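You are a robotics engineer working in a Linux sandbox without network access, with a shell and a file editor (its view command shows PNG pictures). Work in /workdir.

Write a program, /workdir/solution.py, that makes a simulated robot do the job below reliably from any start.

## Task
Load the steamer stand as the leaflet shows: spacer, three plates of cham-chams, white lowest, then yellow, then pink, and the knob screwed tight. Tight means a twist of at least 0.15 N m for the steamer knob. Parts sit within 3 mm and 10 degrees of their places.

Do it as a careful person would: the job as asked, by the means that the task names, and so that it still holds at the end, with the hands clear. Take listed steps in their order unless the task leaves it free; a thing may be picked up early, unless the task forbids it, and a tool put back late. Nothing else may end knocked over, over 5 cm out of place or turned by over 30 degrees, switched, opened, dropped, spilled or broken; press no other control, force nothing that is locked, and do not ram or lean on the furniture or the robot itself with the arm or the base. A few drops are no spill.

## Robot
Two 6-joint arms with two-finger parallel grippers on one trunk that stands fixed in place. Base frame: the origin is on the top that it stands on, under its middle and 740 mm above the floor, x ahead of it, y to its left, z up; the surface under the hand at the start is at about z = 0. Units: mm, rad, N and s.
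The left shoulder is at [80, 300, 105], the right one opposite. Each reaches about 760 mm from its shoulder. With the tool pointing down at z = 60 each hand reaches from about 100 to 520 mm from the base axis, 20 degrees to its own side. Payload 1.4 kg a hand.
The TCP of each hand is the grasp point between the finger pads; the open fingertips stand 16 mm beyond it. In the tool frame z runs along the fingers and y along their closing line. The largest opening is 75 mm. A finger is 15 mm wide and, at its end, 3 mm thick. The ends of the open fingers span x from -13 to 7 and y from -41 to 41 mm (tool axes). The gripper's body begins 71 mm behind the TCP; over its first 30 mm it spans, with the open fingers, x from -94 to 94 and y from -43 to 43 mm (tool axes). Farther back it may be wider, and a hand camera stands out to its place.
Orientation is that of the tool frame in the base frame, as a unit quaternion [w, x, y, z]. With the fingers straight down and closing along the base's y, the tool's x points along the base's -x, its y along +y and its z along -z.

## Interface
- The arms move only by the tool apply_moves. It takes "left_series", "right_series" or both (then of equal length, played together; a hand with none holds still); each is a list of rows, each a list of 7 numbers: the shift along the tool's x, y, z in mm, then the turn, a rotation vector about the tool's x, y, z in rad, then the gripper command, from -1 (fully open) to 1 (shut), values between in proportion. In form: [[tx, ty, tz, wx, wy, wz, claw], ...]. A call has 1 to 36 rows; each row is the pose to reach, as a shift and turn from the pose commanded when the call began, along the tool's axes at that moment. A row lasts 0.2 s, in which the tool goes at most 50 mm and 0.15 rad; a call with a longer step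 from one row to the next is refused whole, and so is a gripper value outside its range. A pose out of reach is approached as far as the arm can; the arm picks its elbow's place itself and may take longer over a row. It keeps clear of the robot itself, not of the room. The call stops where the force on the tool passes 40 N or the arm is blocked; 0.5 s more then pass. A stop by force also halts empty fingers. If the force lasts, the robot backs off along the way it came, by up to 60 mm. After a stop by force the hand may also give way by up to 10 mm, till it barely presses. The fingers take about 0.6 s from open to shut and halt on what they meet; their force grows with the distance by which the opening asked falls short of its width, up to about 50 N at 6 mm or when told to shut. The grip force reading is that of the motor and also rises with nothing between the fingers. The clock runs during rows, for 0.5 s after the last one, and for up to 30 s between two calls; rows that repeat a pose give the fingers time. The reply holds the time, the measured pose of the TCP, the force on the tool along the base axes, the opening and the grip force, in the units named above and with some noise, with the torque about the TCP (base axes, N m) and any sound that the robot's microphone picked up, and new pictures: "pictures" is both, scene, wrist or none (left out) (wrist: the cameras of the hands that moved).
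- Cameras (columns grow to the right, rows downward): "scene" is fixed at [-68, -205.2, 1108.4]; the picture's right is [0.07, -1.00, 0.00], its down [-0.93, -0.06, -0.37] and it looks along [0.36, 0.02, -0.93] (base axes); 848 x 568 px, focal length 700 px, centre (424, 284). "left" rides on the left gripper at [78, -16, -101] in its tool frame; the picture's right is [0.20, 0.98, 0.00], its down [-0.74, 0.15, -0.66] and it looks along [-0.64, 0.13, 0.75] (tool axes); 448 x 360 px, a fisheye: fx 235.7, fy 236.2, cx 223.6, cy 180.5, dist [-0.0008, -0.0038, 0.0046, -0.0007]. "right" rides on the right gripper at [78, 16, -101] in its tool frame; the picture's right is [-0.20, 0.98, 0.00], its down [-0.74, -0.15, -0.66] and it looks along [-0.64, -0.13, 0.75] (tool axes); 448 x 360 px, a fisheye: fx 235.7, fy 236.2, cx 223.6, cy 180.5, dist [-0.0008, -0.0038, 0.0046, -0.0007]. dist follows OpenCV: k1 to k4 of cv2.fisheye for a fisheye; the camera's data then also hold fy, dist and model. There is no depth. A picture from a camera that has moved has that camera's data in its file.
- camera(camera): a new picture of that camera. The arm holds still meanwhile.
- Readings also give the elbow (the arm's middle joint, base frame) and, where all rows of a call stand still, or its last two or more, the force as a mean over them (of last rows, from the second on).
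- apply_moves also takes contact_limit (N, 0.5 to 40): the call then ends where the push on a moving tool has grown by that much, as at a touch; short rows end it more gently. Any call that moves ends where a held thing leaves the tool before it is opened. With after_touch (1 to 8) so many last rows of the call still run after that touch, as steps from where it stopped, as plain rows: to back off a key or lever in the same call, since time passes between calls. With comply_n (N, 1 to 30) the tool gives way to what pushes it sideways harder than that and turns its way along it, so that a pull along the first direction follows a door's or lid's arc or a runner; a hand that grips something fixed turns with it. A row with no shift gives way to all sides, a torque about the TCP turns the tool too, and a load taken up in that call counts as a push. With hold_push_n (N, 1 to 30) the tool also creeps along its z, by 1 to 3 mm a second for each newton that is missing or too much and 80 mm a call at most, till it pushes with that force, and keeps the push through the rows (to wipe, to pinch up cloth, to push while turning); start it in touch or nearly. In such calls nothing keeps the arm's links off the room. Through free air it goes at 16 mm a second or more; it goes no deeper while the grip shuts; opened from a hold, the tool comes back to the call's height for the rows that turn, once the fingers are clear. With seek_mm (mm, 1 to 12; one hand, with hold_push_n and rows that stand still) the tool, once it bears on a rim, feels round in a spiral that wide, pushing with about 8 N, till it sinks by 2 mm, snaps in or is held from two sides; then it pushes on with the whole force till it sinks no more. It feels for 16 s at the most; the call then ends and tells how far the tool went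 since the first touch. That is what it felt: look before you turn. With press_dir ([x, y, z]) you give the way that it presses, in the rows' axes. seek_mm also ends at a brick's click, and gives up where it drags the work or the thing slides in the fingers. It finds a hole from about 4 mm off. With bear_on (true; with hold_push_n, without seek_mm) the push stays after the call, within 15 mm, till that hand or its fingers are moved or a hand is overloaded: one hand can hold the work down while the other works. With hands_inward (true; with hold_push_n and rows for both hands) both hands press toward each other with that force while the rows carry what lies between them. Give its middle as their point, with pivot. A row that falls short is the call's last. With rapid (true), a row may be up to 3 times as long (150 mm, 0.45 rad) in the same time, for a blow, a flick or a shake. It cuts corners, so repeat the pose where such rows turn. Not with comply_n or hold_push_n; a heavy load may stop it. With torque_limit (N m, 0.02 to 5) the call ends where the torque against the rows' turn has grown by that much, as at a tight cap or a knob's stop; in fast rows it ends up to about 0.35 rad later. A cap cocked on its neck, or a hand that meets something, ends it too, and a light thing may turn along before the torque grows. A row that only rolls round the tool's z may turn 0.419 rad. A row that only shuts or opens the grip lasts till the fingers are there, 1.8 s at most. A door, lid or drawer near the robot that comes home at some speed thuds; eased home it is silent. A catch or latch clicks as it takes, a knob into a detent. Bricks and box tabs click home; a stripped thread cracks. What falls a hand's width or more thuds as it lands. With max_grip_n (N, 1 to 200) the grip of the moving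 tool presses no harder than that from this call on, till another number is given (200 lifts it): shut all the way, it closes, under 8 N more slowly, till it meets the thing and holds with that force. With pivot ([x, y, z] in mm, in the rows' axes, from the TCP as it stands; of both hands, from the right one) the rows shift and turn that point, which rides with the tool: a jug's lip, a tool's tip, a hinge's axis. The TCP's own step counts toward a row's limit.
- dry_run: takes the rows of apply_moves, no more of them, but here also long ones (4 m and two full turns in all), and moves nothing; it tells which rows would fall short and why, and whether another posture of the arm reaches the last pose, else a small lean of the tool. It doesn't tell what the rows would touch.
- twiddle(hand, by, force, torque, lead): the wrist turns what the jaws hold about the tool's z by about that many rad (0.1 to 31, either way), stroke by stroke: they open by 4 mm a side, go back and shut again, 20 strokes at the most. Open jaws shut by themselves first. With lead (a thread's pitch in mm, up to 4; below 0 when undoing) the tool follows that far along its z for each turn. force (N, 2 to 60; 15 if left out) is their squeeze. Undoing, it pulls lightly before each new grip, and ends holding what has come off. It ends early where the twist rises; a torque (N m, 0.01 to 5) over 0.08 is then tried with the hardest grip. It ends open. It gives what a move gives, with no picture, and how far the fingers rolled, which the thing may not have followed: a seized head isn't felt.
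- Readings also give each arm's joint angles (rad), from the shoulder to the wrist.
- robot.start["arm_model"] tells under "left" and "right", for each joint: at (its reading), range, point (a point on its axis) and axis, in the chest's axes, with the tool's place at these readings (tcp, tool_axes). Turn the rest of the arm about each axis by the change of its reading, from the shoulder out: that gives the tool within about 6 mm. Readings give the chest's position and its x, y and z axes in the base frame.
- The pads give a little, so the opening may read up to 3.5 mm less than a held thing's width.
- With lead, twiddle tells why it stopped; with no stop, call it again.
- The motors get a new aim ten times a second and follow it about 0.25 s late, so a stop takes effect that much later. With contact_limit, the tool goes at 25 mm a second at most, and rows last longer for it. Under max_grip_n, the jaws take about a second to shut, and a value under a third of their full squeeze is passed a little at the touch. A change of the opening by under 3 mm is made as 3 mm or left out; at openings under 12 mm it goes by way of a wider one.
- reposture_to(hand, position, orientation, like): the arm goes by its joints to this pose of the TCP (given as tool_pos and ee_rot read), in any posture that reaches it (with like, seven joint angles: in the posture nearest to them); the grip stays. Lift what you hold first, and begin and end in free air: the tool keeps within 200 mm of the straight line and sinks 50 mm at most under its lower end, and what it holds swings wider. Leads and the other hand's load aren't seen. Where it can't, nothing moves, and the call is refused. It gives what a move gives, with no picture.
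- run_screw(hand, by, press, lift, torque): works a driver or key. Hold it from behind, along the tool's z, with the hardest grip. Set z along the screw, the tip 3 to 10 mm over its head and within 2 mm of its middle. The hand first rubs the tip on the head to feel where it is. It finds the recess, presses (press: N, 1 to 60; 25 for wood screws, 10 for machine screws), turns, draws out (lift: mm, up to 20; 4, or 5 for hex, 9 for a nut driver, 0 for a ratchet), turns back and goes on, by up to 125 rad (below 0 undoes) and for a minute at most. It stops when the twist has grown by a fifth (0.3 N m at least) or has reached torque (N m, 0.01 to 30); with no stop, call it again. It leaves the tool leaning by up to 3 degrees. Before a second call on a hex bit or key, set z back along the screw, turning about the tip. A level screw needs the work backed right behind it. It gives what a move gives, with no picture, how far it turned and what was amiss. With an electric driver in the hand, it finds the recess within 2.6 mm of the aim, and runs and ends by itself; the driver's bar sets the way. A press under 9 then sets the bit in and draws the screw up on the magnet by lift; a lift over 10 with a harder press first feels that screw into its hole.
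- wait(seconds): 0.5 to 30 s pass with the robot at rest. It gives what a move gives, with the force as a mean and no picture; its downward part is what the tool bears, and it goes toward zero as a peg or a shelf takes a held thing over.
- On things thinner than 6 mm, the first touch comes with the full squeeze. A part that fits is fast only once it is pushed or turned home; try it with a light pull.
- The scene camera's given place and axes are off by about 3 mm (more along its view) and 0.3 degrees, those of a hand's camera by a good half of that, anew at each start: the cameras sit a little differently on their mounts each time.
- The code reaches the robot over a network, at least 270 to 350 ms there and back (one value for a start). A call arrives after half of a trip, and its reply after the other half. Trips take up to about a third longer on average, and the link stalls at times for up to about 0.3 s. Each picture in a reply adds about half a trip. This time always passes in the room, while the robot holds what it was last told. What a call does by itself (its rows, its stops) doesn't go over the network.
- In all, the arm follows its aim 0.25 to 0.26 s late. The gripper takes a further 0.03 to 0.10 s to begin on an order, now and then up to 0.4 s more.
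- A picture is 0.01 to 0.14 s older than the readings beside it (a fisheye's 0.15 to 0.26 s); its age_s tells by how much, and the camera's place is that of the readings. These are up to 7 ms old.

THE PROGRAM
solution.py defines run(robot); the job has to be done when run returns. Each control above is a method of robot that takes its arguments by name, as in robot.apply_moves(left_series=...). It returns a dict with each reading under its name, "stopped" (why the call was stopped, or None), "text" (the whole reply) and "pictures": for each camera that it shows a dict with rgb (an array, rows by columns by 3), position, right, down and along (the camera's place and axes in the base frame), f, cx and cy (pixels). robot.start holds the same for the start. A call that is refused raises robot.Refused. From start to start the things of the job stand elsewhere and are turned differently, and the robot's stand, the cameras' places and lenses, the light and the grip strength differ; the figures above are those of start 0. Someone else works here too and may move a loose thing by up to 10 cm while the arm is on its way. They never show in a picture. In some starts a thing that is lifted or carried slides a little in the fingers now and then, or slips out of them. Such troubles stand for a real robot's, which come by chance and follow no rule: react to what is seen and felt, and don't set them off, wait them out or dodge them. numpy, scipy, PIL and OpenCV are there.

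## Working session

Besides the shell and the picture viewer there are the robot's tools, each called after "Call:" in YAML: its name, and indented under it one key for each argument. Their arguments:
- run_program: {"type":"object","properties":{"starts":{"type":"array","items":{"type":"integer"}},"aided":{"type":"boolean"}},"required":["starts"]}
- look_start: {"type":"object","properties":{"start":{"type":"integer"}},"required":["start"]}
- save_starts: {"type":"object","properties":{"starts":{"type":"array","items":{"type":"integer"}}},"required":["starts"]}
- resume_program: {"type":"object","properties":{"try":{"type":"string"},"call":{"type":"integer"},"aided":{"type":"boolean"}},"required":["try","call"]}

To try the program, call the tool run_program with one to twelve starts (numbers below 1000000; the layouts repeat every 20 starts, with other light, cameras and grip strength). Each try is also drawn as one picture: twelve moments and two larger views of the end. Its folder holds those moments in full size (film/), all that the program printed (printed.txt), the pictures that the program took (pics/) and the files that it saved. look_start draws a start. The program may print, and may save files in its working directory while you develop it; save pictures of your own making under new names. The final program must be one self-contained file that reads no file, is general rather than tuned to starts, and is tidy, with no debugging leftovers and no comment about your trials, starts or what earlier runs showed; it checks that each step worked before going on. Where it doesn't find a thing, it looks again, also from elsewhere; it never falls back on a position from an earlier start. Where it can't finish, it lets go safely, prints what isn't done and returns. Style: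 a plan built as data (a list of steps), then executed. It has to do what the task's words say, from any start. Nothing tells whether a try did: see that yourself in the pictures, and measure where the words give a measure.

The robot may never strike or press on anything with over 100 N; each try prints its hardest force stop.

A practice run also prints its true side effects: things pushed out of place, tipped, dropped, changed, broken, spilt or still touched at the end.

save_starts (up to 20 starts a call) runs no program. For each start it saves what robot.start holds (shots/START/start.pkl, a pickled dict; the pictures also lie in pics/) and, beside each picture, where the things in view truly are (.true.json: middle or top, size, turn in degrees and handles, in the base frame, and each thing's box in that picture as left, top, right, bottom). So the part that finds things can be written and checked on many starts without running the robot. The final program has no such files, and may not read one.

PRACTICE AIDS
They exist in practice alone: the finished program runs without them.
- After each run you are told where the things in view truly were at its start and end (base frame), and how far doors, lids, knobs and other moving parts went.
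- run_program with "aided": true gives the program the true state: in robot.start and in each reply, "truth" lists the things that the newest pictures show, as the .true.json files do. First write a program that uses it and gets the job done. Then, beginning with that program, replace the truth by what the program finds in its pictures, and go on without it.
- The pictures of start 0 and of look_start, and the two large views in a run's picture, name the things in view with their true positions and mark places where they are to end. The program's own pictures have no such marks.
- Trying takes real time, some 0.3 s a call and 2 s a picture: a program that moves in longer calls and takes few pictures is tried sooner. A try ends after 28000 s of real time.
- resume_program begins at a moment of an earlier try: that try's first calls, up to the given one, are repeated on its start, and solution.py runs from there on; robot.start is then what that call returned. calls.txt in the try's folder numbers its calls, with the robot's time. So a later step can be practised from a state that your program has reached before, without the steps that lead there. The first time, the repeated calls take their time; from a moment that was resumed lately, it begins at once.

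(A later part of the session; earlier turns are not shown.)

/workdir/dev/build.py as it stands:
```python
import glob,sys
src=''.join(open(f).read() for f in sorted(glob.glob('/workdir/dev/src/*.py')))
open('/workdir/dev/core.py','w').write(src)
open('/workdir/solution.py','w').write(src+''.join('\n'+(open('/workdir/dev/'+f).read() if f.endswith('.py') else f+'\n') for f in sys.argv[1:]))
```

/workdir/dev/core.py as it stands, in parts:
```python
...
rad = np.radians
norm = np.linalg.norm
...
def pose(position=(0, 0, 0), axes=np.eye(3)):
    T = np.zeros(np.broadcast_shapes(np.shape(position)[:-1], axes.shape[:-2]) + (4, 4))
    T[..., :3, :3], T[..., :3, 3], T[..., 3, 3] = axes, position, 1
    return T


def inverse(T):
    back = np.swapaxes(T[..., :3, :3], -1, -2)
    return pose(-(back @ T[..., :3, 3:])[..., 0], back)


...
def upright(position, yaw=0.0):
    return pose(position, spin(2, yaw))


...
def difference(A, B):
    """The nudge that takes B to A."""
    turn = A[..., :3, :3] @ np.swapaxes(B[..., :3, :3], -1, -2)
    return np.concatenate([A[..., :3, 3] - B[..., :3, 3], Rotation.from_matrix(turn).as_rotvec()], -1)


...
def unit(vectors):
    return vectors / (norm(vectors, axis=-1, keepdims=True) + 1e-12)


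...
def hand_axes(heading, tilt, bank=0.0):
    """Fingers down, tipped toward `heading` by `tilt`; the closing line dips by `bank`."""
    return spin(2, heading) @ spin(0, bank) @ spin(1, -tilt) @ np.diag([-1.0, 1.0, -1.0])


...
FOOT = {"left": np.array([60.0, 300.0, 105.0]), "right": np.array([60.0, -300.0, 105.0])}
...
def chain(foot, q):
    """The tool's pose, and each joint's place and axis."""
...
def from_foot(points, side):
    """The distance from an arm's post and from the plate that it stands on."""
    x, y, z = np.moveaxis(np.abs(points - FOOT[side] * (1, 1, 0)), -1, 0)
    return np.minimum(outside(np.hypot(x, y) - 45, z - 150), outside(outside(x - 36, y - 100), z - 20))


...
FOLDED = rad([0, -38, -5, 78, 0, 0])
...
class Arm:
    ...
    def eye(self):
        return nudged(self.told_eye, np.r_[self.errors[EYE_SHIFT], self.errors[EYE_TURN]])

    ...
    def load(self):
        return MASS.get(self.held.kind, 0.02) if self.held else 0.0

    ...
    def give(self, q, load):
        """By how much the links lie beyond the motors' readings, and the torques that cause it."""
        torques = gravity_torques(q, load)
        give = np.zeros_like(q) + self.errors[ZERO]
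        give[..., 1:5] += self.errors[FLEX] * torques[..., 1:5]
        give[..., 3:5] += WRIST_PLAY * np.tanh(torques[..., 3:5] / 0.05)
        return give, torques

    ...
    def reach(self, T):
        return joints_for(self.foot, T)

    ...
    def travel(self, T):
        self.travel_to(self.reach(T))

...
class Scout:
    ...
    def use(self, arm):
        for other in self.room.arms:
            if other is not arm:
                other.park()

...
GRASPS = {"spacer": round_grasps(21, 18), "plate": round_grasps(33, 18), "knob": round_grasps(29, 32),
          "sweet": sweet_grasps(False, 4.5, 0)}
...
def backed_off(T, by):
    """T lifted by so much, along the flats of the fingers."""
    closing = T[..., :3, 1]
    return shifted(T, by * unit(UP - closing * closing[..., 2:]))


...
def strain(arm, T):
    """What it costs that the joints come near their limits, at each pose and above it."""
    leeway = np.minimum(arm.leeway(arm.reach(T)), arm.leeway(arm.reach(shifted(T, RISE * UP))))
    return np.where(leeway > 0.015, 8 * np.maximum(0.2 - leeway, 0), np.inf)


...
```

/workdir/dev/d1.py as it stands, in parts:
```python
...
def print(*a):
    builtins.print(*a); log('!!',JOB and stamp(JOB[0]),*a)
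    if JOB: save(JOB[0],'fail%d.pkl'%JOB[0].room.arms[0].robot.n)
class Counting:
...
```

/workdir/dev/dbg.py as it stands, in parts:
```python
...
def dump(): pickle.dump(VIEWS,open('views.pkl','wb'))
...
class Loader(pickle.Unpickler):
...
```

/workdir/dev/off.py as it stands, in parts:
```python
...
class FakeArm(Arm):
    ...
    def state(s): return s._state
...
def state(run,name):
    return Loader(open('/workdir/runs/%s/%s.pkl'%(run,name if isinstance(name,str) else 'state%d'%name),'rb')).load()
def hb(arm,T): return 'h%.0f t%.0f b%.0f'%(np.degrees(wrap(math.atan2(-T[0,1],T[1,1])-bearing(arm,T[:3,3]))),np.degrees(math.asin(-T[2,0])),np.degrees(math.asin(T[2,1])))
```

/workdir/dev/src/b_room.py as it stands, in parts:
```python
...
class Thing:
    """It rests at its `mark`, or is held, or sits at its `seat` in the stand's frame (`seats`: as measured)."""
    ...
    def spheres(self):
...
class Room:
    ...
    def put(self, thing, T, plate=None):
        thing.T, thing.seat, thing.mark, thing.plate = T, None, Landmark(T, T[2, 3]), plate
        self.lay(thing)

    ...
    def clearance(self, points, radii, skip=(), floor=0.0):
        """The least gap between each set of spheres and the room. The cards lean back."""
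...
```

```bash
cd /workdir/dev; cat t59.py | head -40; echo ------; cat t61.py; ls *.py | tr '\n' ' '; grep -v "^   down\|^   height\|opening" ../runs/032_start36/log.txt | cut -c1-330 | head -12; cat ../runs/028_start21/printed.txt | cut -c1-300 | head -30
```

```text
exec(open('/workdir/dev/off.py').read())
import re,collections
D=pickle.load(open('/workdir/runs/028_start21/probe.pkl','rb')); foot=pose(FOOT['left'])
print(collections.Counter(re.sub(r'[\d\.]+','',t.split('(')[-1])[:60] for T,t in D))
good,bad=[],[]
for T,t in D:
    m=re.search(r'\(row (\d+): the arm would meet the robot',t)
    if t.startswith('every'): good+=list(T[7:])
    elif m: k=int(m[1])-1; good+=list(T[7:k]); bad.append(T[k])
good,bad=np.array(good),np.array(bad); print(len(good),len(bad))
H=hand_spheres('left',75)
def seg(P,a,b):
    t=np.clip(((P-a[:,None])*(b-a)[:,None]).sum(-1)/((b-a)**2).sum(-1)[:,None],0,1); return norm(P-a[:,None]-t[...,None]*(b-a)[:,None],axis=-1)
def feats(T):
    q=joints_for(foot,T); _,pl,_=chain(foot,q); P=carry(T,H[:,:3])
    up=seg(P,pl[:,1],pl[:,2])-H[:,3]; post=seg(P,pl[:,0]*(1,1,0),pl[:,0])-H[:,3]; trunk=np.hypot(P[...,0],P[...,1])-H[:,3]
    return np.c_[up.min(1),post.min(1),trunk.min(1),up.argmin(1),post.argmin(1)],q
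fb,qb=feats(bad); fg,qg=feats(good)
for f,T,q in sorted(zip(fb,bad,qb),key=lambda x:-min(x[0][:2]))[:45]: print(f[:3].round(),H[int(f[3])].round(),H[int(f[4])].round(),T[:3,3].round(),np.degrees(q).round())
print(np.sort(fg[:,0])[:10],np.sort(fg[:,1])[:10])
print('----'); own=fb[:,2]>70
for f,T,q in sorted(zip(fb[own],bad[own],qb[own]),key=lambda x:-min(x[0][:2])): print(f[:3].round(),H[int(f[3])].round(),T[:3,3].round(),np.degrees(q).round())
print(np.sort(fb[~own,2]).round()); print(np.sort(fg[:,2])[:40].round())
------
exec(open('/workdir/dev/t59.py').read().split('for f,T,q in sorted')[0])
import json,glob
ALL={}
for s in range(20):
    T={}
    for f in glob.glob('/workdir/shots/%d/**/*.true.json'%s,recursive=True):
        j=json.load(open(f)); j=j if isinstance(j,list) else j.get('things',j)
        for t in j: T[(t['name'],tuple(t['centre']))]=t
    ALL[s]=list(T.values())
pickle.dump(ALL,open('alltruth.pkl','wb'))
for s,L in ALL.items():
    for t in L:
        if not(t['name'] in KIND or 'cham-cham' in t['name']): continue
        th=from_truth(t); side=min(FOOT,key=lambda k:gap(th.at,FOOT[k])); d=gap(th.at,FOOT[side])
        if d>150 or th.kind=='stand': continue
        foot=pose(FOOT[side]); H=hand_spheres(side,50); G=GRASPS[th.kind]; best=np.full(len(G.poses),999.)
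        for lift in (0,45):
            T=backed_off(th.T@G.poses,lift); q=joints_for(foot,T); ok=np.nan_to_num(np.minimum(q-LOWEST,HIGHEST-q).min(1),nan=-1)>0.04
            f=feats(T)[0]; best=np.minimum(best,np.where(ok,np.nan_to_num(f[:,0]),-1))
        k=best.argmax(); a=FakeArm.__new__(FakeArm); a.side=side
        print(s,th,th.at[:2],'d%.0f'%d,'best %.0f'%best[k],hb(a,th.T@G.poses[k]),'n>60',(best>60).sum())
for p,t in (((170,0,290),50),((140,0,300),45),((180,0,330),60)):
    q=joints_for(pose(FOOT['left']),pose(FOOT['left']+p,hand_axes(0,rad(t)))); print(np.degrees(q).round(),chain(pose(FOOT['left']),q)[1][2:5].round().tolist())
a_kin_old.py base0.py base1.py base2.py build.py core.py d1.py dbg.py e1.py e2.py e3.py e4.py e5.py e6.py e7.py ed.py fake.py geo.py kin.py mont.py off.py s1.py t1.py t10.py t11.py t12.py t13.py t14.py t15.py t16.py t17.py t18.py t19.py t2.py t20.py t21.py t22.py t23.py t24.py t25.py t26.py t27.py t28.py t29.py t3.py t30.py t31.py t32.py t33.py t34.py t35.py t36.py t37.py t38.py t39.py t4.py t40.py t41.py t42.py t43.py t44.py t45.py t46.py t47.py t48.py t49.py t5.py t50.py t51.py t52.py t53.py t54.py t55.py t56.py t57.py t58.py t59.py t6.py t60.py t61.py t62.py t63.py t64.py t65.py t66.py t67.py t68.py t69.py t7.py t70.py t8.py t9.py topset.py vis0.py vm.py x0.py x1.py x2.py x3.py x4.py x5.py x6.py x7.py x8.py x9.py == 0 [0 v0 t0] find the parts
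== 1 [66 v28 t197] put the spacer on the stand
[66 v28 t197] take right spacer at [130. 242.  -0.]  h57 t50 b0 -> [130. 182.   0.] h8 t50 b0 w18 cost 11.7 RELAY
   [68] right hand out of reach, approached as far as the arm can: row 2 (row 2: the arm would meet the robot's body; short by 4.0 mm and 0.017 rad)
!! [69 v28 t215] put the spacer on the stand: a pose is out of the right arm's reach
[74 v28 t221] take right spacer at [130. 242.  -0.]  h35 t50 b0 -> [208. 234.   0.] h23 t50 b0 w18 cost 10.2 RELAY
   [76] right hand out of reach, approached as far as the arm can: row 17 (row 17: the arm would meet the robot's body; short by 3.0 mm and 0.0 rad)
!! [77 v28 t229] put the spacer on the stand: a pose is out of the right arm's reach
[82 v28 t235] take right spacer at [130. 242.  -0.]  h57 t40 b0 -> [182. 208.   0.] h44 t40 b0 w18 cost 10.7 RELAY
   [90] right hand out of reach, approached as far as the arm can: row 3 (row 3: the arm would meet the robot's body; short by 10.0 mm and 0.0 rad)
!! [91 v30 t254] put the spacer on the stand: the right hand was held up
[96 v30 t261] take right spacer at [130. 242.   0.]  h50 t50 b0 -> [208. 234.   0.] h-30 t50 b0 w18 cost 9.5 RELAY
75.96516680717468
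every row is in reach
every row is in reach
left hand would fall short: row 27, 28, 29, 30 (row 27: the arm would meet the robot's body; short by 9.0 mm and 0.0 rad; no clear posture reaches the last pose from here)
every row is in reach
```

Call:
look_start:
  start: 16

```text
time: 0.0
left_tool_pos: [397.6, 296.6, 110.3]
left_ee_rot: [-0.005, 0.0, 1.0, -0.002]
left_wrist_force: [1.0, 0.2, 0.5]
left_ft_torque: [-0.02, 0.0, 0.01]
left_opening: 75.0
left_gripper_force: 0.1
left_joint angles: [0.007, 0.44, 0.0, 1.347, 1.367, 1.567, 0.007]
left_elbow: [192.2, 298.9, 344.0]
right_tool_pos: [396.8, -296.8, 122.0]
right_ee_rot: [-0.013, 0.001, 1.0, 0.001]
right_wrist_force: [-0.1, -0.8, -0.1]
right_ft_torque: [0.01, -0.02, 0.04]
right_opening: 75.0
right_gripper_force: 0.0
right_joint angles: [0.007, 0.454, 0.0, 1.285, 1.431, 1.567, 0.009]
right_elbow: [196.0, -299.1, 342.2]
chest position: [-0.1, -0.0, 105.1]
chest axes: [[1.0, 0.0, 0.0], [0.0, 1.0, 0.0], [0.0, 0.0, 1.0]]
pictures: runs/033_start16/pics/000_scene.png, runs/033_start16/pics/000_right.png, runs/033_start16/pics/000_left.png
```

View /workdir/runs/033_start16/pics/000_scene.png

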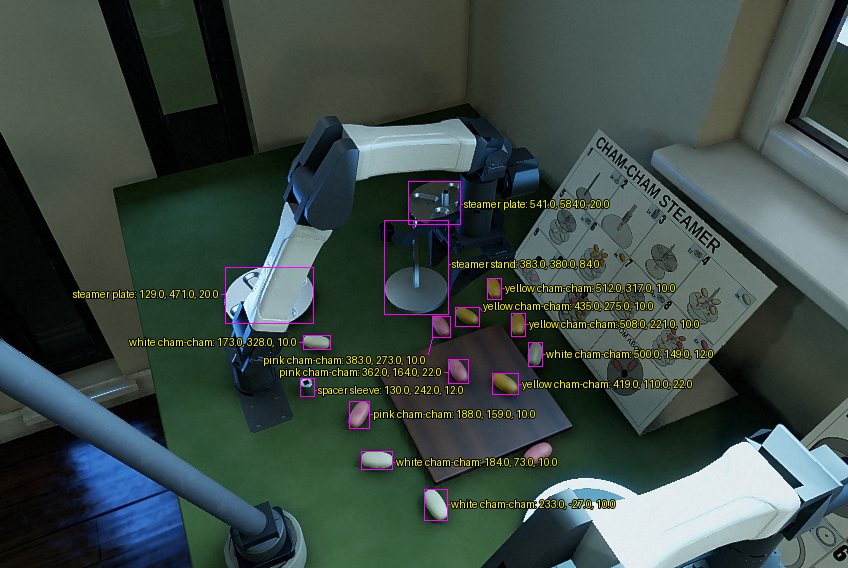

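```bash
cd /workdir/dev; cat x9.py | head -50; python3 t59.py | head -70; ls ../runs/032_start36 ../runs/032_start36/film
```

```text
def run(robot):
    robot=Counting(robot,151); job=Loader(open('/workdir/runs/027_start23/state4.pkl','rb')).load(); room=job.room
    for a in room.arms: a.robot=robot; a.barred=[]; a.parked=False
    G=GRASPS['sweet']; bank=np.degrees(np.arcsin(G.poses[:,2,1])).round()
    trials={'white':[(3.5,8),(5,8)],'yellow':[(5,0),(6,0),(7,0)],'pink':[(9,0),(14,0)]}
    for c,L in trials.items():
        for t,(f,b) in zip([t for t in room.loose('sweet',c) if not t.askew],L):
            a=room.arms[1]; cost=job.planner.picks(a,t,G)+100*(np.abs(bank)!=b); R=[]
            T=t.T@G.poses[cost.argmin()]; job.use(a); a.width=LOOKING; job.look_from(a,backed_off(T,RISE)); T=t.T@G.poses[cost.argmin()]
            a.grip(34); job.come_down(a,T)
            for i in range(7):
                a.grip(0,f,9); R.append('%.1f/%.1f'%(a.opening,a.reply[a.side+'_gripper_force'])); a.grip(33+i*.4,200,3)
            a.slide(backed_off(T,RISE)); builtins.print(c,t.at.round(),f,b,*R)
Counter({'every row is in reach': 133, "row : the arm would meet the robot's body; short by  mm and ": 123, ' is at the shoulder); short by  mm and  rad; another posture': 3, ' is at the shoulder); short by  mm and  rad; no clear postur': 1})
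4250 123
[241. 273. -12.] [  85.  -17. -109.   23.] [ -5.  50. -42.  17.] [ 67. -30.  52.] [-89.  14.  14.  55.  12. -52.]
[239. 266.  -9.] [ -44.    0. -166.   37.] [ -5.  50. -42.  17.] [104. -27.  77.] [-89.   9.  16.  55.  26. -59.]
[239. 269.  -4.] [ -44.    0. -166.   37.] [ -5.  50. -42.  17.] [ 49. -29.  84.] [-94.  11.  11.  60.  18. -57.]
[239. 271.  -6.] [ -44.    0. -166.   37.] [ -5.  50. -42.  17.] [ 96. -28.  51.] [-79.  19.   9.  62.   3. -59.]
[237. 272.  -2.] [ -44.    0. -166.   37.] [ -5.  50. -42.  17.] [ 69. -29.  72.] [-87.  16.   7.  64.  11. -57.]
[234. 260. -12.] [ -44.    0. -166.   37.] [ -5. -50. -42.  17.] [ 22. -28.  76.] [-88.  10.  16.  60. -32.  80.]
[234. 260.   9.] [ -5.  50. -42.  17.] [ -5.  50. -42.  17.] [ 33. -29.  68.] [-79.  14.  17.  58. -18. -73.]
[234. 264. -19.] [ -5. -50. -42.  17.] [ -5. -50. -42.  17.] [ 29. -28.  62.] [-101.   16.   11.   64.   -3.   76.]
[233. 263.  10.] [ -5. -50. -42.  17.] [ -5. -50. -42.  17.] [ 92. -28.  77.] [-86.  13.  10.  65. -11.  77.]
[232. 257.  -7.] [  85.  -17. -109.   23.] [  85.  -17. -109.   23.] [ 23. -28.  48.] [-89.  12.  18.  53. -28.  67.]
[231. 262.   8.] [-25.  50. -42.  17.] [-25.  50. -42.  17.] [ 14. -27.  78.] [-88.  14.  11.  66.  -4. -85.]
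[230. 265. -13.] [ -5. -50. -42.  17.] [ -5. -50. -42.  17.] [ 46. -25.  57.] [-86.  19.   8.  67. -28.  74.]
[230. 276.  -3.] [  85.  -17. -109.   23.] [ -5.  50. -42.  17.] [ 56. -30.  44.] [-79.  27.   3.  68. -11. -53.]
[230. 252.  34.] [ -44.    0. -166.   37.] [-63.  50. -42.  17.] [ 62. -32.  35.] [-74.  13.  27.  47. -17. -90.]
[229. 252.   8.] [ -44.    0. -166.   37.] [  85.  -17. -109.   23.] [125. -23.  15.] [-86.   6.  36.  27.  27. -50.]
[229. 261.   2.] [-25.  50. -42.  17.] [-25.  50. -42.  17.] [ -2. -24.  87.] [-88.  14.  10.  67. -12. -83.]
[227. 270. -16.] [ -5. -50. -42.  17.] [ -5. -50. -42.  17.] [ 16. -27. 127.] [-96.  10.   2.  72. -18.  73.]
[226. 250.  12.] [  85.  -17. -109.   23.] [  85.  -17. -109.   23.] [ 89. -29.  22.] [-85.  13.  23.  42.  11. -42.]
[226. 275.   7.] [ -5.  50. -42.  17.] [ -5.  50. -42.  17.] [ 21. -27. 115.] [-92.  16.  -2.  74.   4. -56.]
[225. 269.  -8.] [  85.  -17. -109.   23.] [ -5. -50. -42.  17.] [ 35. -27. 122.] [-89.  11.   2.  72. -24.  69.]
[224. 267. -12.] [  85.  -17. -109.   23.] [ -5. -50. -42.  17.] [ 39. -28.  77.] [-101.   17.    6.   67.    0.   65.]
[220. 267.  14.] [  85.  -17. -109.   23.] [ -5. -50. -42.  17.] [116. -26.  40.] [-94.  21.  13.  58.  14.  62.]
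[219. 269. -17.] [-44. -50. -42.  17.] [ -5. -50. -42.  17.] [ 20. -28. 121.] [-94.  14.  -1.  80. -21.  96.]
[218. 270.  12.] [ -5.  50. -42.  17.] [ -5.  50. -42.  17.] [ 34. -26. 122.] [-88.  15.  -2.  77.   2. -69.]
[218. 277.  10.] [ -5.  50. -42.  17.] [ -5.  50. -42.  17.] [ 37. -29. 141.] [-90.  14.  -6.  79.   6. -68.]
[218. 268.  -7.] [  85.  -17. -109.   23.] [  85.  -17. -109.   23.] [ 69. -30.  51.] [-94.  18.  10.  61.  -2.  59.]
[213. 270.  13.] [ -5.  50. -42.  17.] [ -5.  50. -42.  17.] [ -4. -21.  97.] [-84.  26.  -2.  79. -23. -53.]
[206. 272. -11.] [  85.  -17. -109.   23.] [ -5. -50. -42.  17.] [ 63. -27. 127.] [-98.  16.  -4.  78.   3.  62.]
[202. 227.  28.] [  85.  -17. -109.   23.] [  85.  -17. -109.   23.] [ 78. -17.  28.] [-86.  11.  24.  44.   7. -33.]
[201. 224. -15.] [  85.  -17. -109.   23.] [  85.  -17. -109.   23.] [ 36. -29. 173.] [-102.  -12.   21.   44.   23.  -27.]
[196. 281.   3.] [  85.  -17. -109.   23.] [  85.  -17. -109.   23.] [ 10. -26.  93.] [-94.  21.  -4.  73.  -1. -37.]
[195. 273.  -8.] [  85.  -17. -109.   23.] [  85.  -17. -109.   23.] [ 51. -30.  30.] [-85.  31.  -0.  67.  -5. -31.]
[194. 213.  -8.] [  85.  -17. -109.   23.] [  85.  -17. -109.   23.] [ 46. -30.  68.] [-97.  -2.  32.  33.  16. -28.]
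[189. 222.  -7.] [  85.  -17. -109.   23.] [  85.  -17. -109.   23.] [ 20. -30.  35.] [-97.  16.  17.  47.   4. -17.]
[188. 266.  10.] [  85.  -17. -109.   23.] [ -5. -50. -42.  17.] [115. -19. 121.] [-97.  19.  -0.  77.  22.  55.]
[182. 270.   7.] [  85.  -17. -109.   23.] [  85.  -17. -109.   23.] [106. -25.  34.] [-100.   32.    5.   67.   25.   45.]
[180. 273.   5.] [  85.  -17. -109.   23.] [ -5. -50. -42.  17.] [106. -22. 126.] [-96.  21.  -6.  81.  16.  52.]
[180. 220.  -2.] [  85.  -17. -109.   23.] [  85.  -17. -109.   23.] [ 43. -33. 122.] [-95.   3.  12.  54.   8. -15.]
[178. 214.  23.] [  85.  -17. -109.   23.] [  85.  -17. -109.   23.] [ 61. -33.  44.] [-90.  15.  16.  49.   2.  -9.]
[174. 208.   3.] [  85.  -17. -109.   23.] [  85.  -17. -109.   23.] [ 20. -31.  36.] [-97.  15.  17.  47.   0.  -2.]
[173. 230.  11.] [  85.  -17. -109.   23.] [  85.  -17. -109.   23.] [ 70. -32.  72.] [-90.  17.   6.  62.  -5.  30.]
[171. 190.  25.] [  85.  -17. -109.   23.] [  85.  -17. -109.   23.] [ 83. -41.  42.] [-84.   2.  34.  25.  -7.   8.]
[168. 250.  -7.] [  85.  -17. -109.   23.] [  85.  -17. -109.   23.] [-20. -20. 132.] [-105.   14.   -4.   73.   -6.   35.]
[165. 194.  -1.] [  85.  -17. -109.   23.] [  85.  -17. -109.   23.] [ 53. -32.  94.] [-90.   2.  20.  45.  -3.   5.]
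[161. 284. -12.] [  85.  -17. -109.   23.] [ -5. -50. -42.  17.] [-10. -21. 110.] [-113.   27.  -11.   84.   11.   43.]
[31.94 32.28 33.64 33.98 34.38 34.89 35.86 36.7  37.07 37.3 ] [41.45 49.55 53.15 53.38 53.97 54.11 54.76 55.45 55.64 55.79]
----
[102. 106. 109.] [-63. -50. -42.  17.] [191. 150.  44.] [-87. -14.  57.  51.  31.  82.]
[83. 90. 81.] [ -5. -50. -42.  17.] [116. 154.  20.] [-98. -12.  54.  55.  13.  61.]
[ 71.  83. 375.] [ -5.  50. -42.  17.] [190. 383.  54.] [ 80.  -2.  51.  66. -31. -48.]
[ 71.  87. 392.] [ -5.  50. -42.  17.] [ 90. 447.  40.] [ 76. -30.  55.  57.  16. -63.]
[ 70.  74. 373.] [ -5. -50. -42.  17.] [141. 418.  16.] [ 67. -29.  60.  56. -24.  84.]
[ 67.  86. 352.] [  85.  -17. -109.   23.] [127. 394.  52.] [ 71.  -8.  44.  70.  -6. -20.]
[ 64.  70. 369.] [ -5. -50. -42.  17.] [106. 422.  21.] [ 39. -13.  55.  58.  12.  49.]
[ 64.  69. 218.] [  85.  -17. -109.   23.] [239. 165.  27.] [-38. -36.  68.  18.   1.  -1.]
[ 59.  72. 139.] [ -5.  50. -42.  17.] [106. 174.  33.] [-71. -33.  58.  58.  13. -60.]
[ 58.  76. 379.] [ -5.  50. -42.  17.] [ 88. 436.  70.] [118.  -8.  46.  73. -21. -44.]
[ 58.  82. 135.] [  85.  -17. -109.   23.] [142. 209.  53.] [-69. -14.  47.  68.   7.  32.]
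[ 56.  76. 380.] [-25. -50. -42.  17.] [ 82. 442.  62.] [ 61. -28.  50.  68.   3.  77.]
[ 55.  71. 163.] [ -8.  28. -72.  21.] [179. 229.  27.] [-60. -43.  66.  55.  37. -70.]
[ 54.  65. 153.] [ -5. -50. -42.  17.] [149. 214.  30.] [-65. -23.  56.  60.   4.  50.]
[ 54.  80. 135.] [  85.  -17. -109.   23.] [132. 199.  70.] [-66. -24.  46.  69.   0.  33.]
[ 55.  53. 166.] [-31.  28. -72.  21.] [179. 266.  16.] [ -47.  -26.   62.   66.   36. -109.]
[ 52.  54. 141.] [ -8.  28. -72.  21.] [173. 243.  28.] [ -63.  -28.   61.   68.   40. -107.]
[ 51.  62. 198.] [ -5.  50. -42.  17.] [130. 186.  55.] [ -6.  -9.  55.  68. -28. -47.]
[ 51.  63. 329.] [ -8.  28. -72.  21.] [138. 403.  35.] [ 36. -39.  61.  61.  26. -72.]
[ 51.  53. 270.] [-25. -50. -42.  17.] [179. 358.  40.] [-23. -23.  61.  63.  23.  63.]
[ 51.  66. 304.] [ -5.  50. -42.  17.] [168. 373.  41.] [ 28. -36.  57.  61.  19. -68.]
../runs/032_start36:
calls.txt
fail109.pkl
fail123.pkl
fail127.pkl
fail129.pkl
fail131.pkl
fail133.pkl
fail135.pkl
fail137.pkl
fail139.pkl
fail141.pkl
fail143.pkl
fail69.pkl
fail77.pkl
fail91.pkl
fail99.pkl
film
film.png
log.txt
pics
printed.txt
solution.py
state0.pkl
state1.pkl
views.pkl

../runs/032_start36/film:
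00_0s.png
01_18s.png
02_43s.png
03_64s.png
04_82s.png
05_107s.png
06_130s.png
07_161s.png
08_193s.png
09_242s.png
10_284s.png
11_331s.png
```

```bash
cd /workdir/dev; cat > t71.py <<'E'
exec(open('/workdir/dev/off.py').read())
import os
job=state('032_start36','fail143'); L,R=job.room.arms
for q in R.barred:
    P,r,pl=R.spheres(q[None],60); P=P[0]; th,sz,_=L.spheres(FOLDED,75)
    d=np.hypot(P[:,0],P[:,1])-r; f=from_foot(P,'left')-r; o=(norm(P[:,None]-th,axis=-1)-r[:,None]-sz).min(1)
    print(np.degrees(q).round(),chain(R.foot,q)[0][:3,3].round(),'mast %.0f'%d.min(),P[d.argmin()].round(),r[d.argmin()],'foot %.0f'%f.min(),P[f.argmin()].round(),'other %.0f'%o.min())
print(np.degrees(L.q).round(),L.parked)
job=state('032_start21',sorted(f[:-4] for f in os.listdir('../runs/032_start21') if f.startswith('fail'))[0]); room=job.room; L,R=room.arms
sp=Thing('spacer',upright((145,312,0))); room.things=[t for t in room.things if t.kind!='spacer']+[sp]; room.put(sp,sp.T)
for t in room.things: t.plate=None
G=GRASPS['spacer']
for a in room.arms:
    T=sp.T@G.poses; s=strain(a,T); print(a.side,np.isfinite(s).sum())
    C=np.array([a.clearance(a.reach(backed_off(T,l)),w,[sp]) for l,w in ((0,34),(6,34),(22,34),(45,60))]).T
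    for k in np.argsort(-C.min(1))[:6]: print(hb(a,T[k]),C[k].round(1),s[k].round(1),np.degrees(a.reach(T[k])).round())
E
python3 t71.py; cat ../runs/032_start21/log.txt | cut -c1-200 | head
```

```text
[ 72.  48. -32.  49.  46. -56.] [136. 241.  66.] mast 98 [140. -32. 282.] 45.0 foot 33 [101. 215. 142.] other 73
[ 75.  35. -10.  24.  33. -31.] [132. 239.  75.] mast 87 [131. -12. 297.] 45.0 foot 18 [ 90. 226. 150.] other 57
[ 75.  54. -43.  60.  37. -58.] [132. 240.  53.] mast 87 [131. -12. 268.] 45.0 foot 16 [122. 249. 159.] other 59
[ 73.  42. -21.  38.  42. -47.] [132. 239.  68.] mast 93 [129. -49. 295.] 45.0 foot 28 [ 94. 216. 142.] other 68
[ 75.  48. -37.  54.  35. -49.] [130. 242.  73.] mast 82 [125. -26. 285.] 45.0 foot 15 [ 85. 228. 146.] other 49
[ 73.  59. -51.  69.  44. -69.] [129. 238.  53.] mast 95 [125. -62. 245.] 45.0 foot 20 [140. 283. 126.] other 63
[  1. -38.  -5.  78.  -1.   0.] False
left 266
h37 t-25 b0 [0.7 0.8 1.5 1.6] 0.2 [ 30.  -4.  53.  66.  -6. -14.]
h44 t-25 b0 [2.1 2.3 2.7 0.4] 0.2 [ 35.  -5.  54.  66.  -7. -17.]
h37 t-12 b0 [0.3 0.3 1.4 0.4] 0.0 [ 27. -19.  58.  65.  -3. -18.]
h29 t-25 b0 [-0.9 -0.7 -0.   1.1] 0.2 [ 26.  -3.  52.  67.  -4. -11.]
h52 t-25 b0 [ 3.6  3.4  1.6 -0.9] 0.2 [ 39.  -6.  55.  66.  -8. -19.]
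h44 t-12 b0 [ 1.2  1.   0.4 -1. ] 0.0 [ 30. -21.  58.  65.  -4. -22.]
right 25
h45 t50 b0 [-1.4 -1.4 -1.4 -3.8] 1.4 [ 76.  61. -44.  36.  37. -38.]
h15 t40 b0 [-2.  -2.  -2.  -4.6] 1.3 [ 82.  59. -43.  35.  11. -12.]
h15 t50 b0 [-2.  -2.  -2.  -4.7] 0.0 [ 81.  49. -20.  12.  13. -10.]
h15 t45 b0 [-2.  -2.  -2.  -4.8] 0.0 [ 81.  53. -30.  23.  12. -11.]
h23 t45 b0 [-2.1 -2.1 -2.1 -4.9] 0.0 [ 80.  55. -33.  26.  18. -18.]
h8 t50 b0 [-2.1 -2.1 -2.1 -4.9] 0.0 [ 82.  48. -18.  10.   6.  -4.]
== 0 [0 v0 t0] find the parts
== 1 [71 v30 t212] put the spacer on the stand
!! [71 v30 t212] put the spacer on the stand: no way to take hold of the spacer
!! [84 v35 t258] put the spacer on the stand: no way to take hold of the spacer
!! [114 v47 t354] put the spacer on the stand: no way to take hold of the spacer
!! [130 v53 t410] put the spacer on the stand: no way to take hold of the spacer
!! [143 v58 t450] put the spacer on the stand: no way to take hold of the spacer
!! [171 v69 t543] put the spacer on the stand: no way to take hold of the spacer
!! [189 v76 t604] put the spacer on the stand: no way to take hold of the spacer
!! [202 v81 t644] put the spacer on the stand: no way to take hold of the spacer
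```

```bash
cd /workdir/dev; python3 - <<'E'
import pickle,re,collections
D=pickle.load(open('/workdir/runs/028_start21/probe.pkl','rb'))
c=collections.Counter(re.sub(r'[\d\.]+','#',re.sub(r'row [\d, ]+ \(','(',t)) for T,t in D)
for k,v in c.items(): print(v,k)
E
cat > x10.py <<'E'
def run(robot):
    robot=Counting(robot,71); job=Loader(open('/workdir/runs/032_start21/state1.pkl','rb')).load(); room=job.room
    for a in room.arms: a.robot=robot
    for t in room.things: t.plate=None; t.hues=[]
    job.eyes.anywhere=False
    L,R=room.arms; out=[]; t0=time.time()
    things=[Thing('spacer',upright((145,312,0))),Thing('spacer',upright((130,242,0)))]
    for a,home in ((L,pose((290,300,120),hand_axes(0,0))),(R,pose((200,120,150),hand_axes(rad(80),rad(35))))):
        job.use(a); a.width=40; a.travel(home)
        for th in things:
            G=GRASPS['spacer']; T0=th.T@G.poses; ok=np.isfinite(strain(a,T0)); n=0
            for k in np.flatnonzero(ok):
                if a is L and (k//12)%2: continue
                for lift in (0,45):
                    T=backed_off(T0[k],lift); q=a.reach(T); give,_=a.give(q,0); aim=chain(pose(FOOT[a.side]),q-give)[0]
                    mid=backed_off(aim,60); mid[:3,3]+=unit((aim[:3,3]-FOOT['left'])*(1,1,0))*70
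                    rows=np.c_[difference(inverse(a.aim)@np.array([mid,aim]),np.eye(4)),[1-2*34/75]*2].tolist()
                    try: txt=robot.r.dry_run(**{a.side+'_series':rows})['text']
                    except robot.Refused as e: txt='REFUSED %s'%e
                    out.append((a.side,th.at,k,lift,aim,txt)); n+=1
                    if not ('every row' in txt or 'another' in txt): break
            builtins.print(a.side,th.at,n,round(time.time()-t0))
    pickle.dump(out,open('probe.pkl','wb'))
E
python3 build.py dbg.py d1.py x10.py
```

```text
133 every row is in reach
68 left hand would fall short: (row #: the arm would meet the robot's body; short by # mm and # rad; no clear posture reaches the last pose from here)
26 left hand would fall short: (row #: the arm would meet the robot's body; short by # mm and # rad; another posture of the arm reaches the last pose)
3 left hand would fall short: (row #: the arm would meet the robot's body; short by # mm and # rad; no clear posture reaches the last pose from here; it does with the tool turned by [#, -#, #] rad about the base axes)
3 left hand would fall short: (row #: the arm would meet the robot's body; short by # mm and # rad; no clear posture reaches the last pose from here; it does with the tool turned by [#, -#, -#] rad about the base axes)
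9 left hand would fall short: (row #: the arm would meet the robot's body; short by # mm and # rad; no clear posture reaches the last pose from here; it does with the tool turned by [-#, #, -#] rad about the base axes)
4 left hand would fall short: (row #: the arm would meet the robot's body; short by # mm and # rad; no clear posture reaches the last pose from here; it does with the tool turned by [#, #, #] rad about the base axes)
3 left hand would fall short: (row #: joint # at its end (# is at the shoulder); short by # mm and # rad; another posture of the arm reaches the last pose)
4 left hand would fall short: (row #: the arm would meet the robot's body; short by # mm and # rad; no clear posture reaches the last pose from here; it does with the tool turned by [#, #, -#] rad about the base axes)
1 left hand would fall short: (row #: joint # at its end (# is at the shoulder); short by # mm and # rad; no clear posture reaches the last pose from here)
6 left hand would fall short: (row #: the arm would meet the robot's body; short by # mm and # rad; no clear posture reaches the last pose from here; it does with the tool turned by [-#, #, #] rad about the base axes)
```

Call:
resume_program:
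  try: "032_start21"
  call: 71
  aided: true

```text
start 21: the program ran to its end; ended at 377 s after 426 calls; force stops 0; side effects: none; picture: runs/034_start21/film.png
truly, at the start (base frame, mm): steamer stand middle [356.0, 259.0, 84.0], turned -91.0 degrees; spacer sleeve middle [145.0, 312.0, 12.0], turned 127.0 degrees; steamer plate middle [208.0, 446.0, 20.0], turned -67.0 degrees; white cham-cham middle [238.0, 241.0, 10.0], turned -85.0 degrees; white cham-cham middle [382.0, 163.0, 10.0], turned -168.0 degrees; white cham-cham middle [181.0, 198.0, 10.0], turned -115.0 degrees; white cham-cham middle [497.0, 52.0, 15.0], turned 155.0 degrees; steamer plate middle [318.0, 695.0, 20.0], turned 71.0 degrees; yellow cham-cham middle [166.0, 104.0, 10.0], turned -2.0 degrees; yellow cham-cham middle [506.0, -40.0, 10.0], turned 137.0 degrees; yellow cham-cham middle [208.0, -120.0, 10.0], turned -88.0 degrees; yellow cham-cham middle [259.0, 23.0, 22.0], turned 12.0 degrees; steamer plate middle [553.0, 455.0, 20.0], turned -41.0 degrees; pink cham-cham middle [188.0, 45.0, 10.0], turned 149.0 degrees; pink cham-cham middle [410.0, -55.0, 22.0], turned -48.0 degrees; pink cham-cham middle [414.0, 22.0, 22.0], turned -89.0 degrees
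truly, at the end (base frame, mm): steamer stand middle [356.0, 259.0, 84.0], turned -91.0 degrees; spacer sleeve middle [145.0, 312.0, 12.0], turned 127.0 degrees; steamer plate middle [208.0, 446.0, 20.0], turned -67.0 degrees; white cham-cham middle [238.0, 241.0, 10.0], turned -85.0 degrees; white cham-cham middle [382.0, 163.0, 10.0], turned -168.0 degrees; white cham-cham middle [181.0, 198.0, 10.0], turned -115.0 degrees; white cham-cham middle [497.0, 52.0, 15.0], turned 155.0 degrees; steamer plate middle [318.0, 695.0, 20.0], turned 71.0 degrees; yellow cham-cham middle [166.0, 104.0, 10.0], turned -2.0 degrees; yellow cham-cham middle [506.0, -40.0, 10.0], turned 137.0 degrees; yellow cham-cham middle [259.0, 23.0, 22.0], turned 12.0 degrees; steamer plate middle [553.0, 455.0, 20.0], turned -41.0 degrees; pink cham-cham middle [188.0, 45.0, 10.0], turned 149.0 degrees; pink cham-cham middle [410.0, -55.0, 22.0], turned -48.0 degrees; pink cham-cham middle [414.0, 22.0, 22.0], turned -89.0 degrees; steamer knob middle [477.0, 298.0, 16.0], turned 119.0 degrees
left [145. 312.   0.] 144 47
left [130. 242.   0.] 162 96
right [145. 312.   0.] 25 107
right [130. 242.   0.] 92 129
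```

```bash
cd /workdir/dev; cat > t72.py <<'E'
exec(open('/workdir/dev/off.py').read())
import re,collections
D=pickle.load(open('/workdir/runs/034_start21/probe.pkl','rb')); G=GRASPS['spacer']
res=collections.defaultdict(dict)
def code(t): return '+' if 'every row' in t else 'a' if 'another' in t else 'j' if 'joint' in t else '.' if 'meet' in t else '?'
for side,at,k,lift,aim,txt in D: res[side,tuple(at[:2])].setdefault(k,[]).append(code(txt))
print({t[:150] for *_,t in D if code(t)=='?'})
for key,R in res.items():
    print(key,'tilts -45 -35 -25 -12 0 12 22 30 35 40 45 50')
    for h in range(48):
        if any(h*12+t in R for t in range(12)): print('%5.1f'%(h*7.5),' '.join('%-2s'%''.join(R.get(h*12+t,[])) for t in range(12)))
E
python3 t72.py
```

```text
{'right hand would fall short: row 1, 2 (row 1: the arm is stretched; short by 19.0 mm and 0.017 rad; no clear posture reaches the last pose from here)', 'right hand would fall short: row 1, 2 (row 1: the arm is stretched; short by 32.0 mm and 0.105 rad; no clear posture reaches the last pose from here)', 'right hand would fall short: row 1, 2 (row 1: the arm is stretched; short by 16.0 mm and 0.017 rad; no clear posture reaches the last pose from here)', 'right hand would fall short: row 1, 2 (row 1: the arm is stretched; short by 44.0 mm and 0.157 rad; no clear posture reaches the last pose from here)', 'right hand would fall short: row 1, 2 (row 1: the arm is stretched; short by 42.0 mm and 0.105 rad; no clear posture reaches the last pose from here)', 'right hand would fall short: row 1, 2 (row 1: the arm is stretched; short by 19.0 mm and 0.052 rad; no clear posture reaches the last pose from here)', 'right hand would fall short: row 1, 2 (row 1: the arm is stretched; short by 49.0 mm and 0.035 rad; no clear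 posture reaches the last pose from here)', 'right hand would fall short: row 1, 2 (row 1: the arm is stretched; short by 53.0 mm and 0.087 rad; no clear posture reaches the last pose from here)', 'right hand would fall short: row 1, 2 (row 1: the arm is stretched; short by 24.0 mm and 0.035 rad; no clear posture reaches the last pose from here)', 'right hand would fall short: row 1, 2 (row 1: the arm is stretched; short by 46.0 mm and 0.017 rad; no clear posture reaches the last pose from here)', 'right hand would fall short: row 1, 2 (row 1: the arm is stretched; short by 6.0 mm and 0.017 rad; no clear posture reaches the last pose from here)', 'right hand would fall short: row 1, 2 (row 1: the arm is stretched; short by 23.0 mm and 0.035 rad; no clear posture reaches the last pose from here)', 'right hand would fall short: row 1, 2 (row 1: the arm is stretched; short by 45.0 mm and 0.035 rad; no clear posture reaches the last pose from here)', 'right hand would fall short: row 1, 2 (row 1: the arm is stretched; short by 18.0 mm and 0.017 rad; no clear posture reaches the last pose from here)', 'right hand would fall short: row 1, 2 (row 1: the arm is stretched; short by 30.0 mm and 0.07 rad; no clear posture reaches the last pose from here)', 'right hand would fall short: row 1, 2 (row 1: the arm is stretched; short by 33.0 mm and 0.07 rad; no clear posture reaches the last pose from here)'}
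('left', (np.float64(145.0), np.float64(312.0))) tilts -45 -35 -25 -12 0 12 22 30 35 40 45 50
  0.0 j  .  .  .  .  .  .  .             
 15.0 aa .  .  .  .  .  .  .             
 30.0 aa +a .  .  .  .  .  .  .          
 45.0 +a +a +a ++ .  .  .  .             
 60.0 +a +j +. .  .  .  .  .             
 75.0 .  +j .  .  .  .  .                
 90.0 .  .  .  .  .  .  .                
105.0 .  .  .  .  .  .                   
120.0 .  .  .  .  .  .                   
135.0 .  .  .  .  .                      
150.0 .  .                               
210.0 .                                  
225.0 .  .                               
240.0 .  .  .  .  .                      
255.0 .  .  .  .  .  .                   
270.0 .  .  .  .  .  .                   
285.0 .  .  .  .  .  .  .                
300.0 .  .  .  .  .  .  .                
315.0 .  .  .  .  .  .  .  .             
330.0 .  .  .  .  .  .  .  .             
345.0 j  .  .  .  .  .  .  .  .          
('left', (np.float64(130.0), np.float64(242.0))) tilts -45 -35 -25 -12 0 12 22 30 35 40 45 50
  0.0 +a +a +a ++ .  .  .  .  .          
 15.0 +a +a ++ .  .  .  .  .  .          
 30.0 +j +. .  .  .  .  .  .             
 45.0 +. .  .  .  .  .  .                
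 60.0 .  .  .  .  .  .                   
 75.0 .  .  .  .  .                      
 90.0 .  .  .  .  .                      
105.0 .                                  
180.0    .  .  .  j                      
195.0 .  .  .  .  .  .                   
210.0 .  .  .  .  .  .                   
225.0 .  .  .  .  .  .  .                
240.0 .  .  .  .  .  .  .  .             
255.0 .  .  .  .  .  .  .  .             
270.0 .  .  .  .  .  .  .  .  .          
285.0 j  .  .  .  .  .  .  .  .          
300.0 j  .  .  .  .  .  .  .  .  .       
315.0 aj .  .  .  .  .  .  .             
330.0 aj +j .  .  .  .  .  .  .  .       
345.0 aj +a +a ++ .  .  .  .  .  .       
('right', (np.float64(145.0), np.float64(312.0))) tilts -45 -35 -25 -12 0 12 22 30 35 40 45 50
 45.0                                  . 
 52.5                               ?  . 
 60.0                               ?  . 
 67.5                               ?  . 
 75.0                            ?  ?  . 
 82.5                            ?  ?  . 
 90.0                            ?  ?  . 
 97.5                            ?  ?  . 
105.0                               ?  ? 
112.5                               ?  ? 
120.0                                  ? 
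127.5                                  ? 
('right', (np.float64(130.0), np.float64(242.0))) tilts -45 -35 -25 -12 0 12 22 30 35 40 45 50
 22.5                            .  .  . 
 30.0                         .  .  .  . 
 37.5                      .  .  .  .  . 
 45.0                      .  .  .  .  . 
 52.5                      .  .  .  .  . 
 60.0                      .  .  .  .  . 
 67.5                      .  .  .  .  . 
 75.0                      .  .  .  .  . 
 82.5                      .  .  .  .  . 
 90.0                      .  .  .  .  . 
 97.5                      .  .  .  .  . 
105.0                      .  .  .  .  . 
112.5                      .  .  .  .  . 
120.0                      .  .  .  .  . 
127.5                      .  .  .  .  . 
135.0                         .  .  .  . 
142.5                            .  .  . 
150.0                               .  . 
195.0 .  .                               
202.5 .  .  .                            
322.5 .  .  .                            
330.0 .  .  .                            
```

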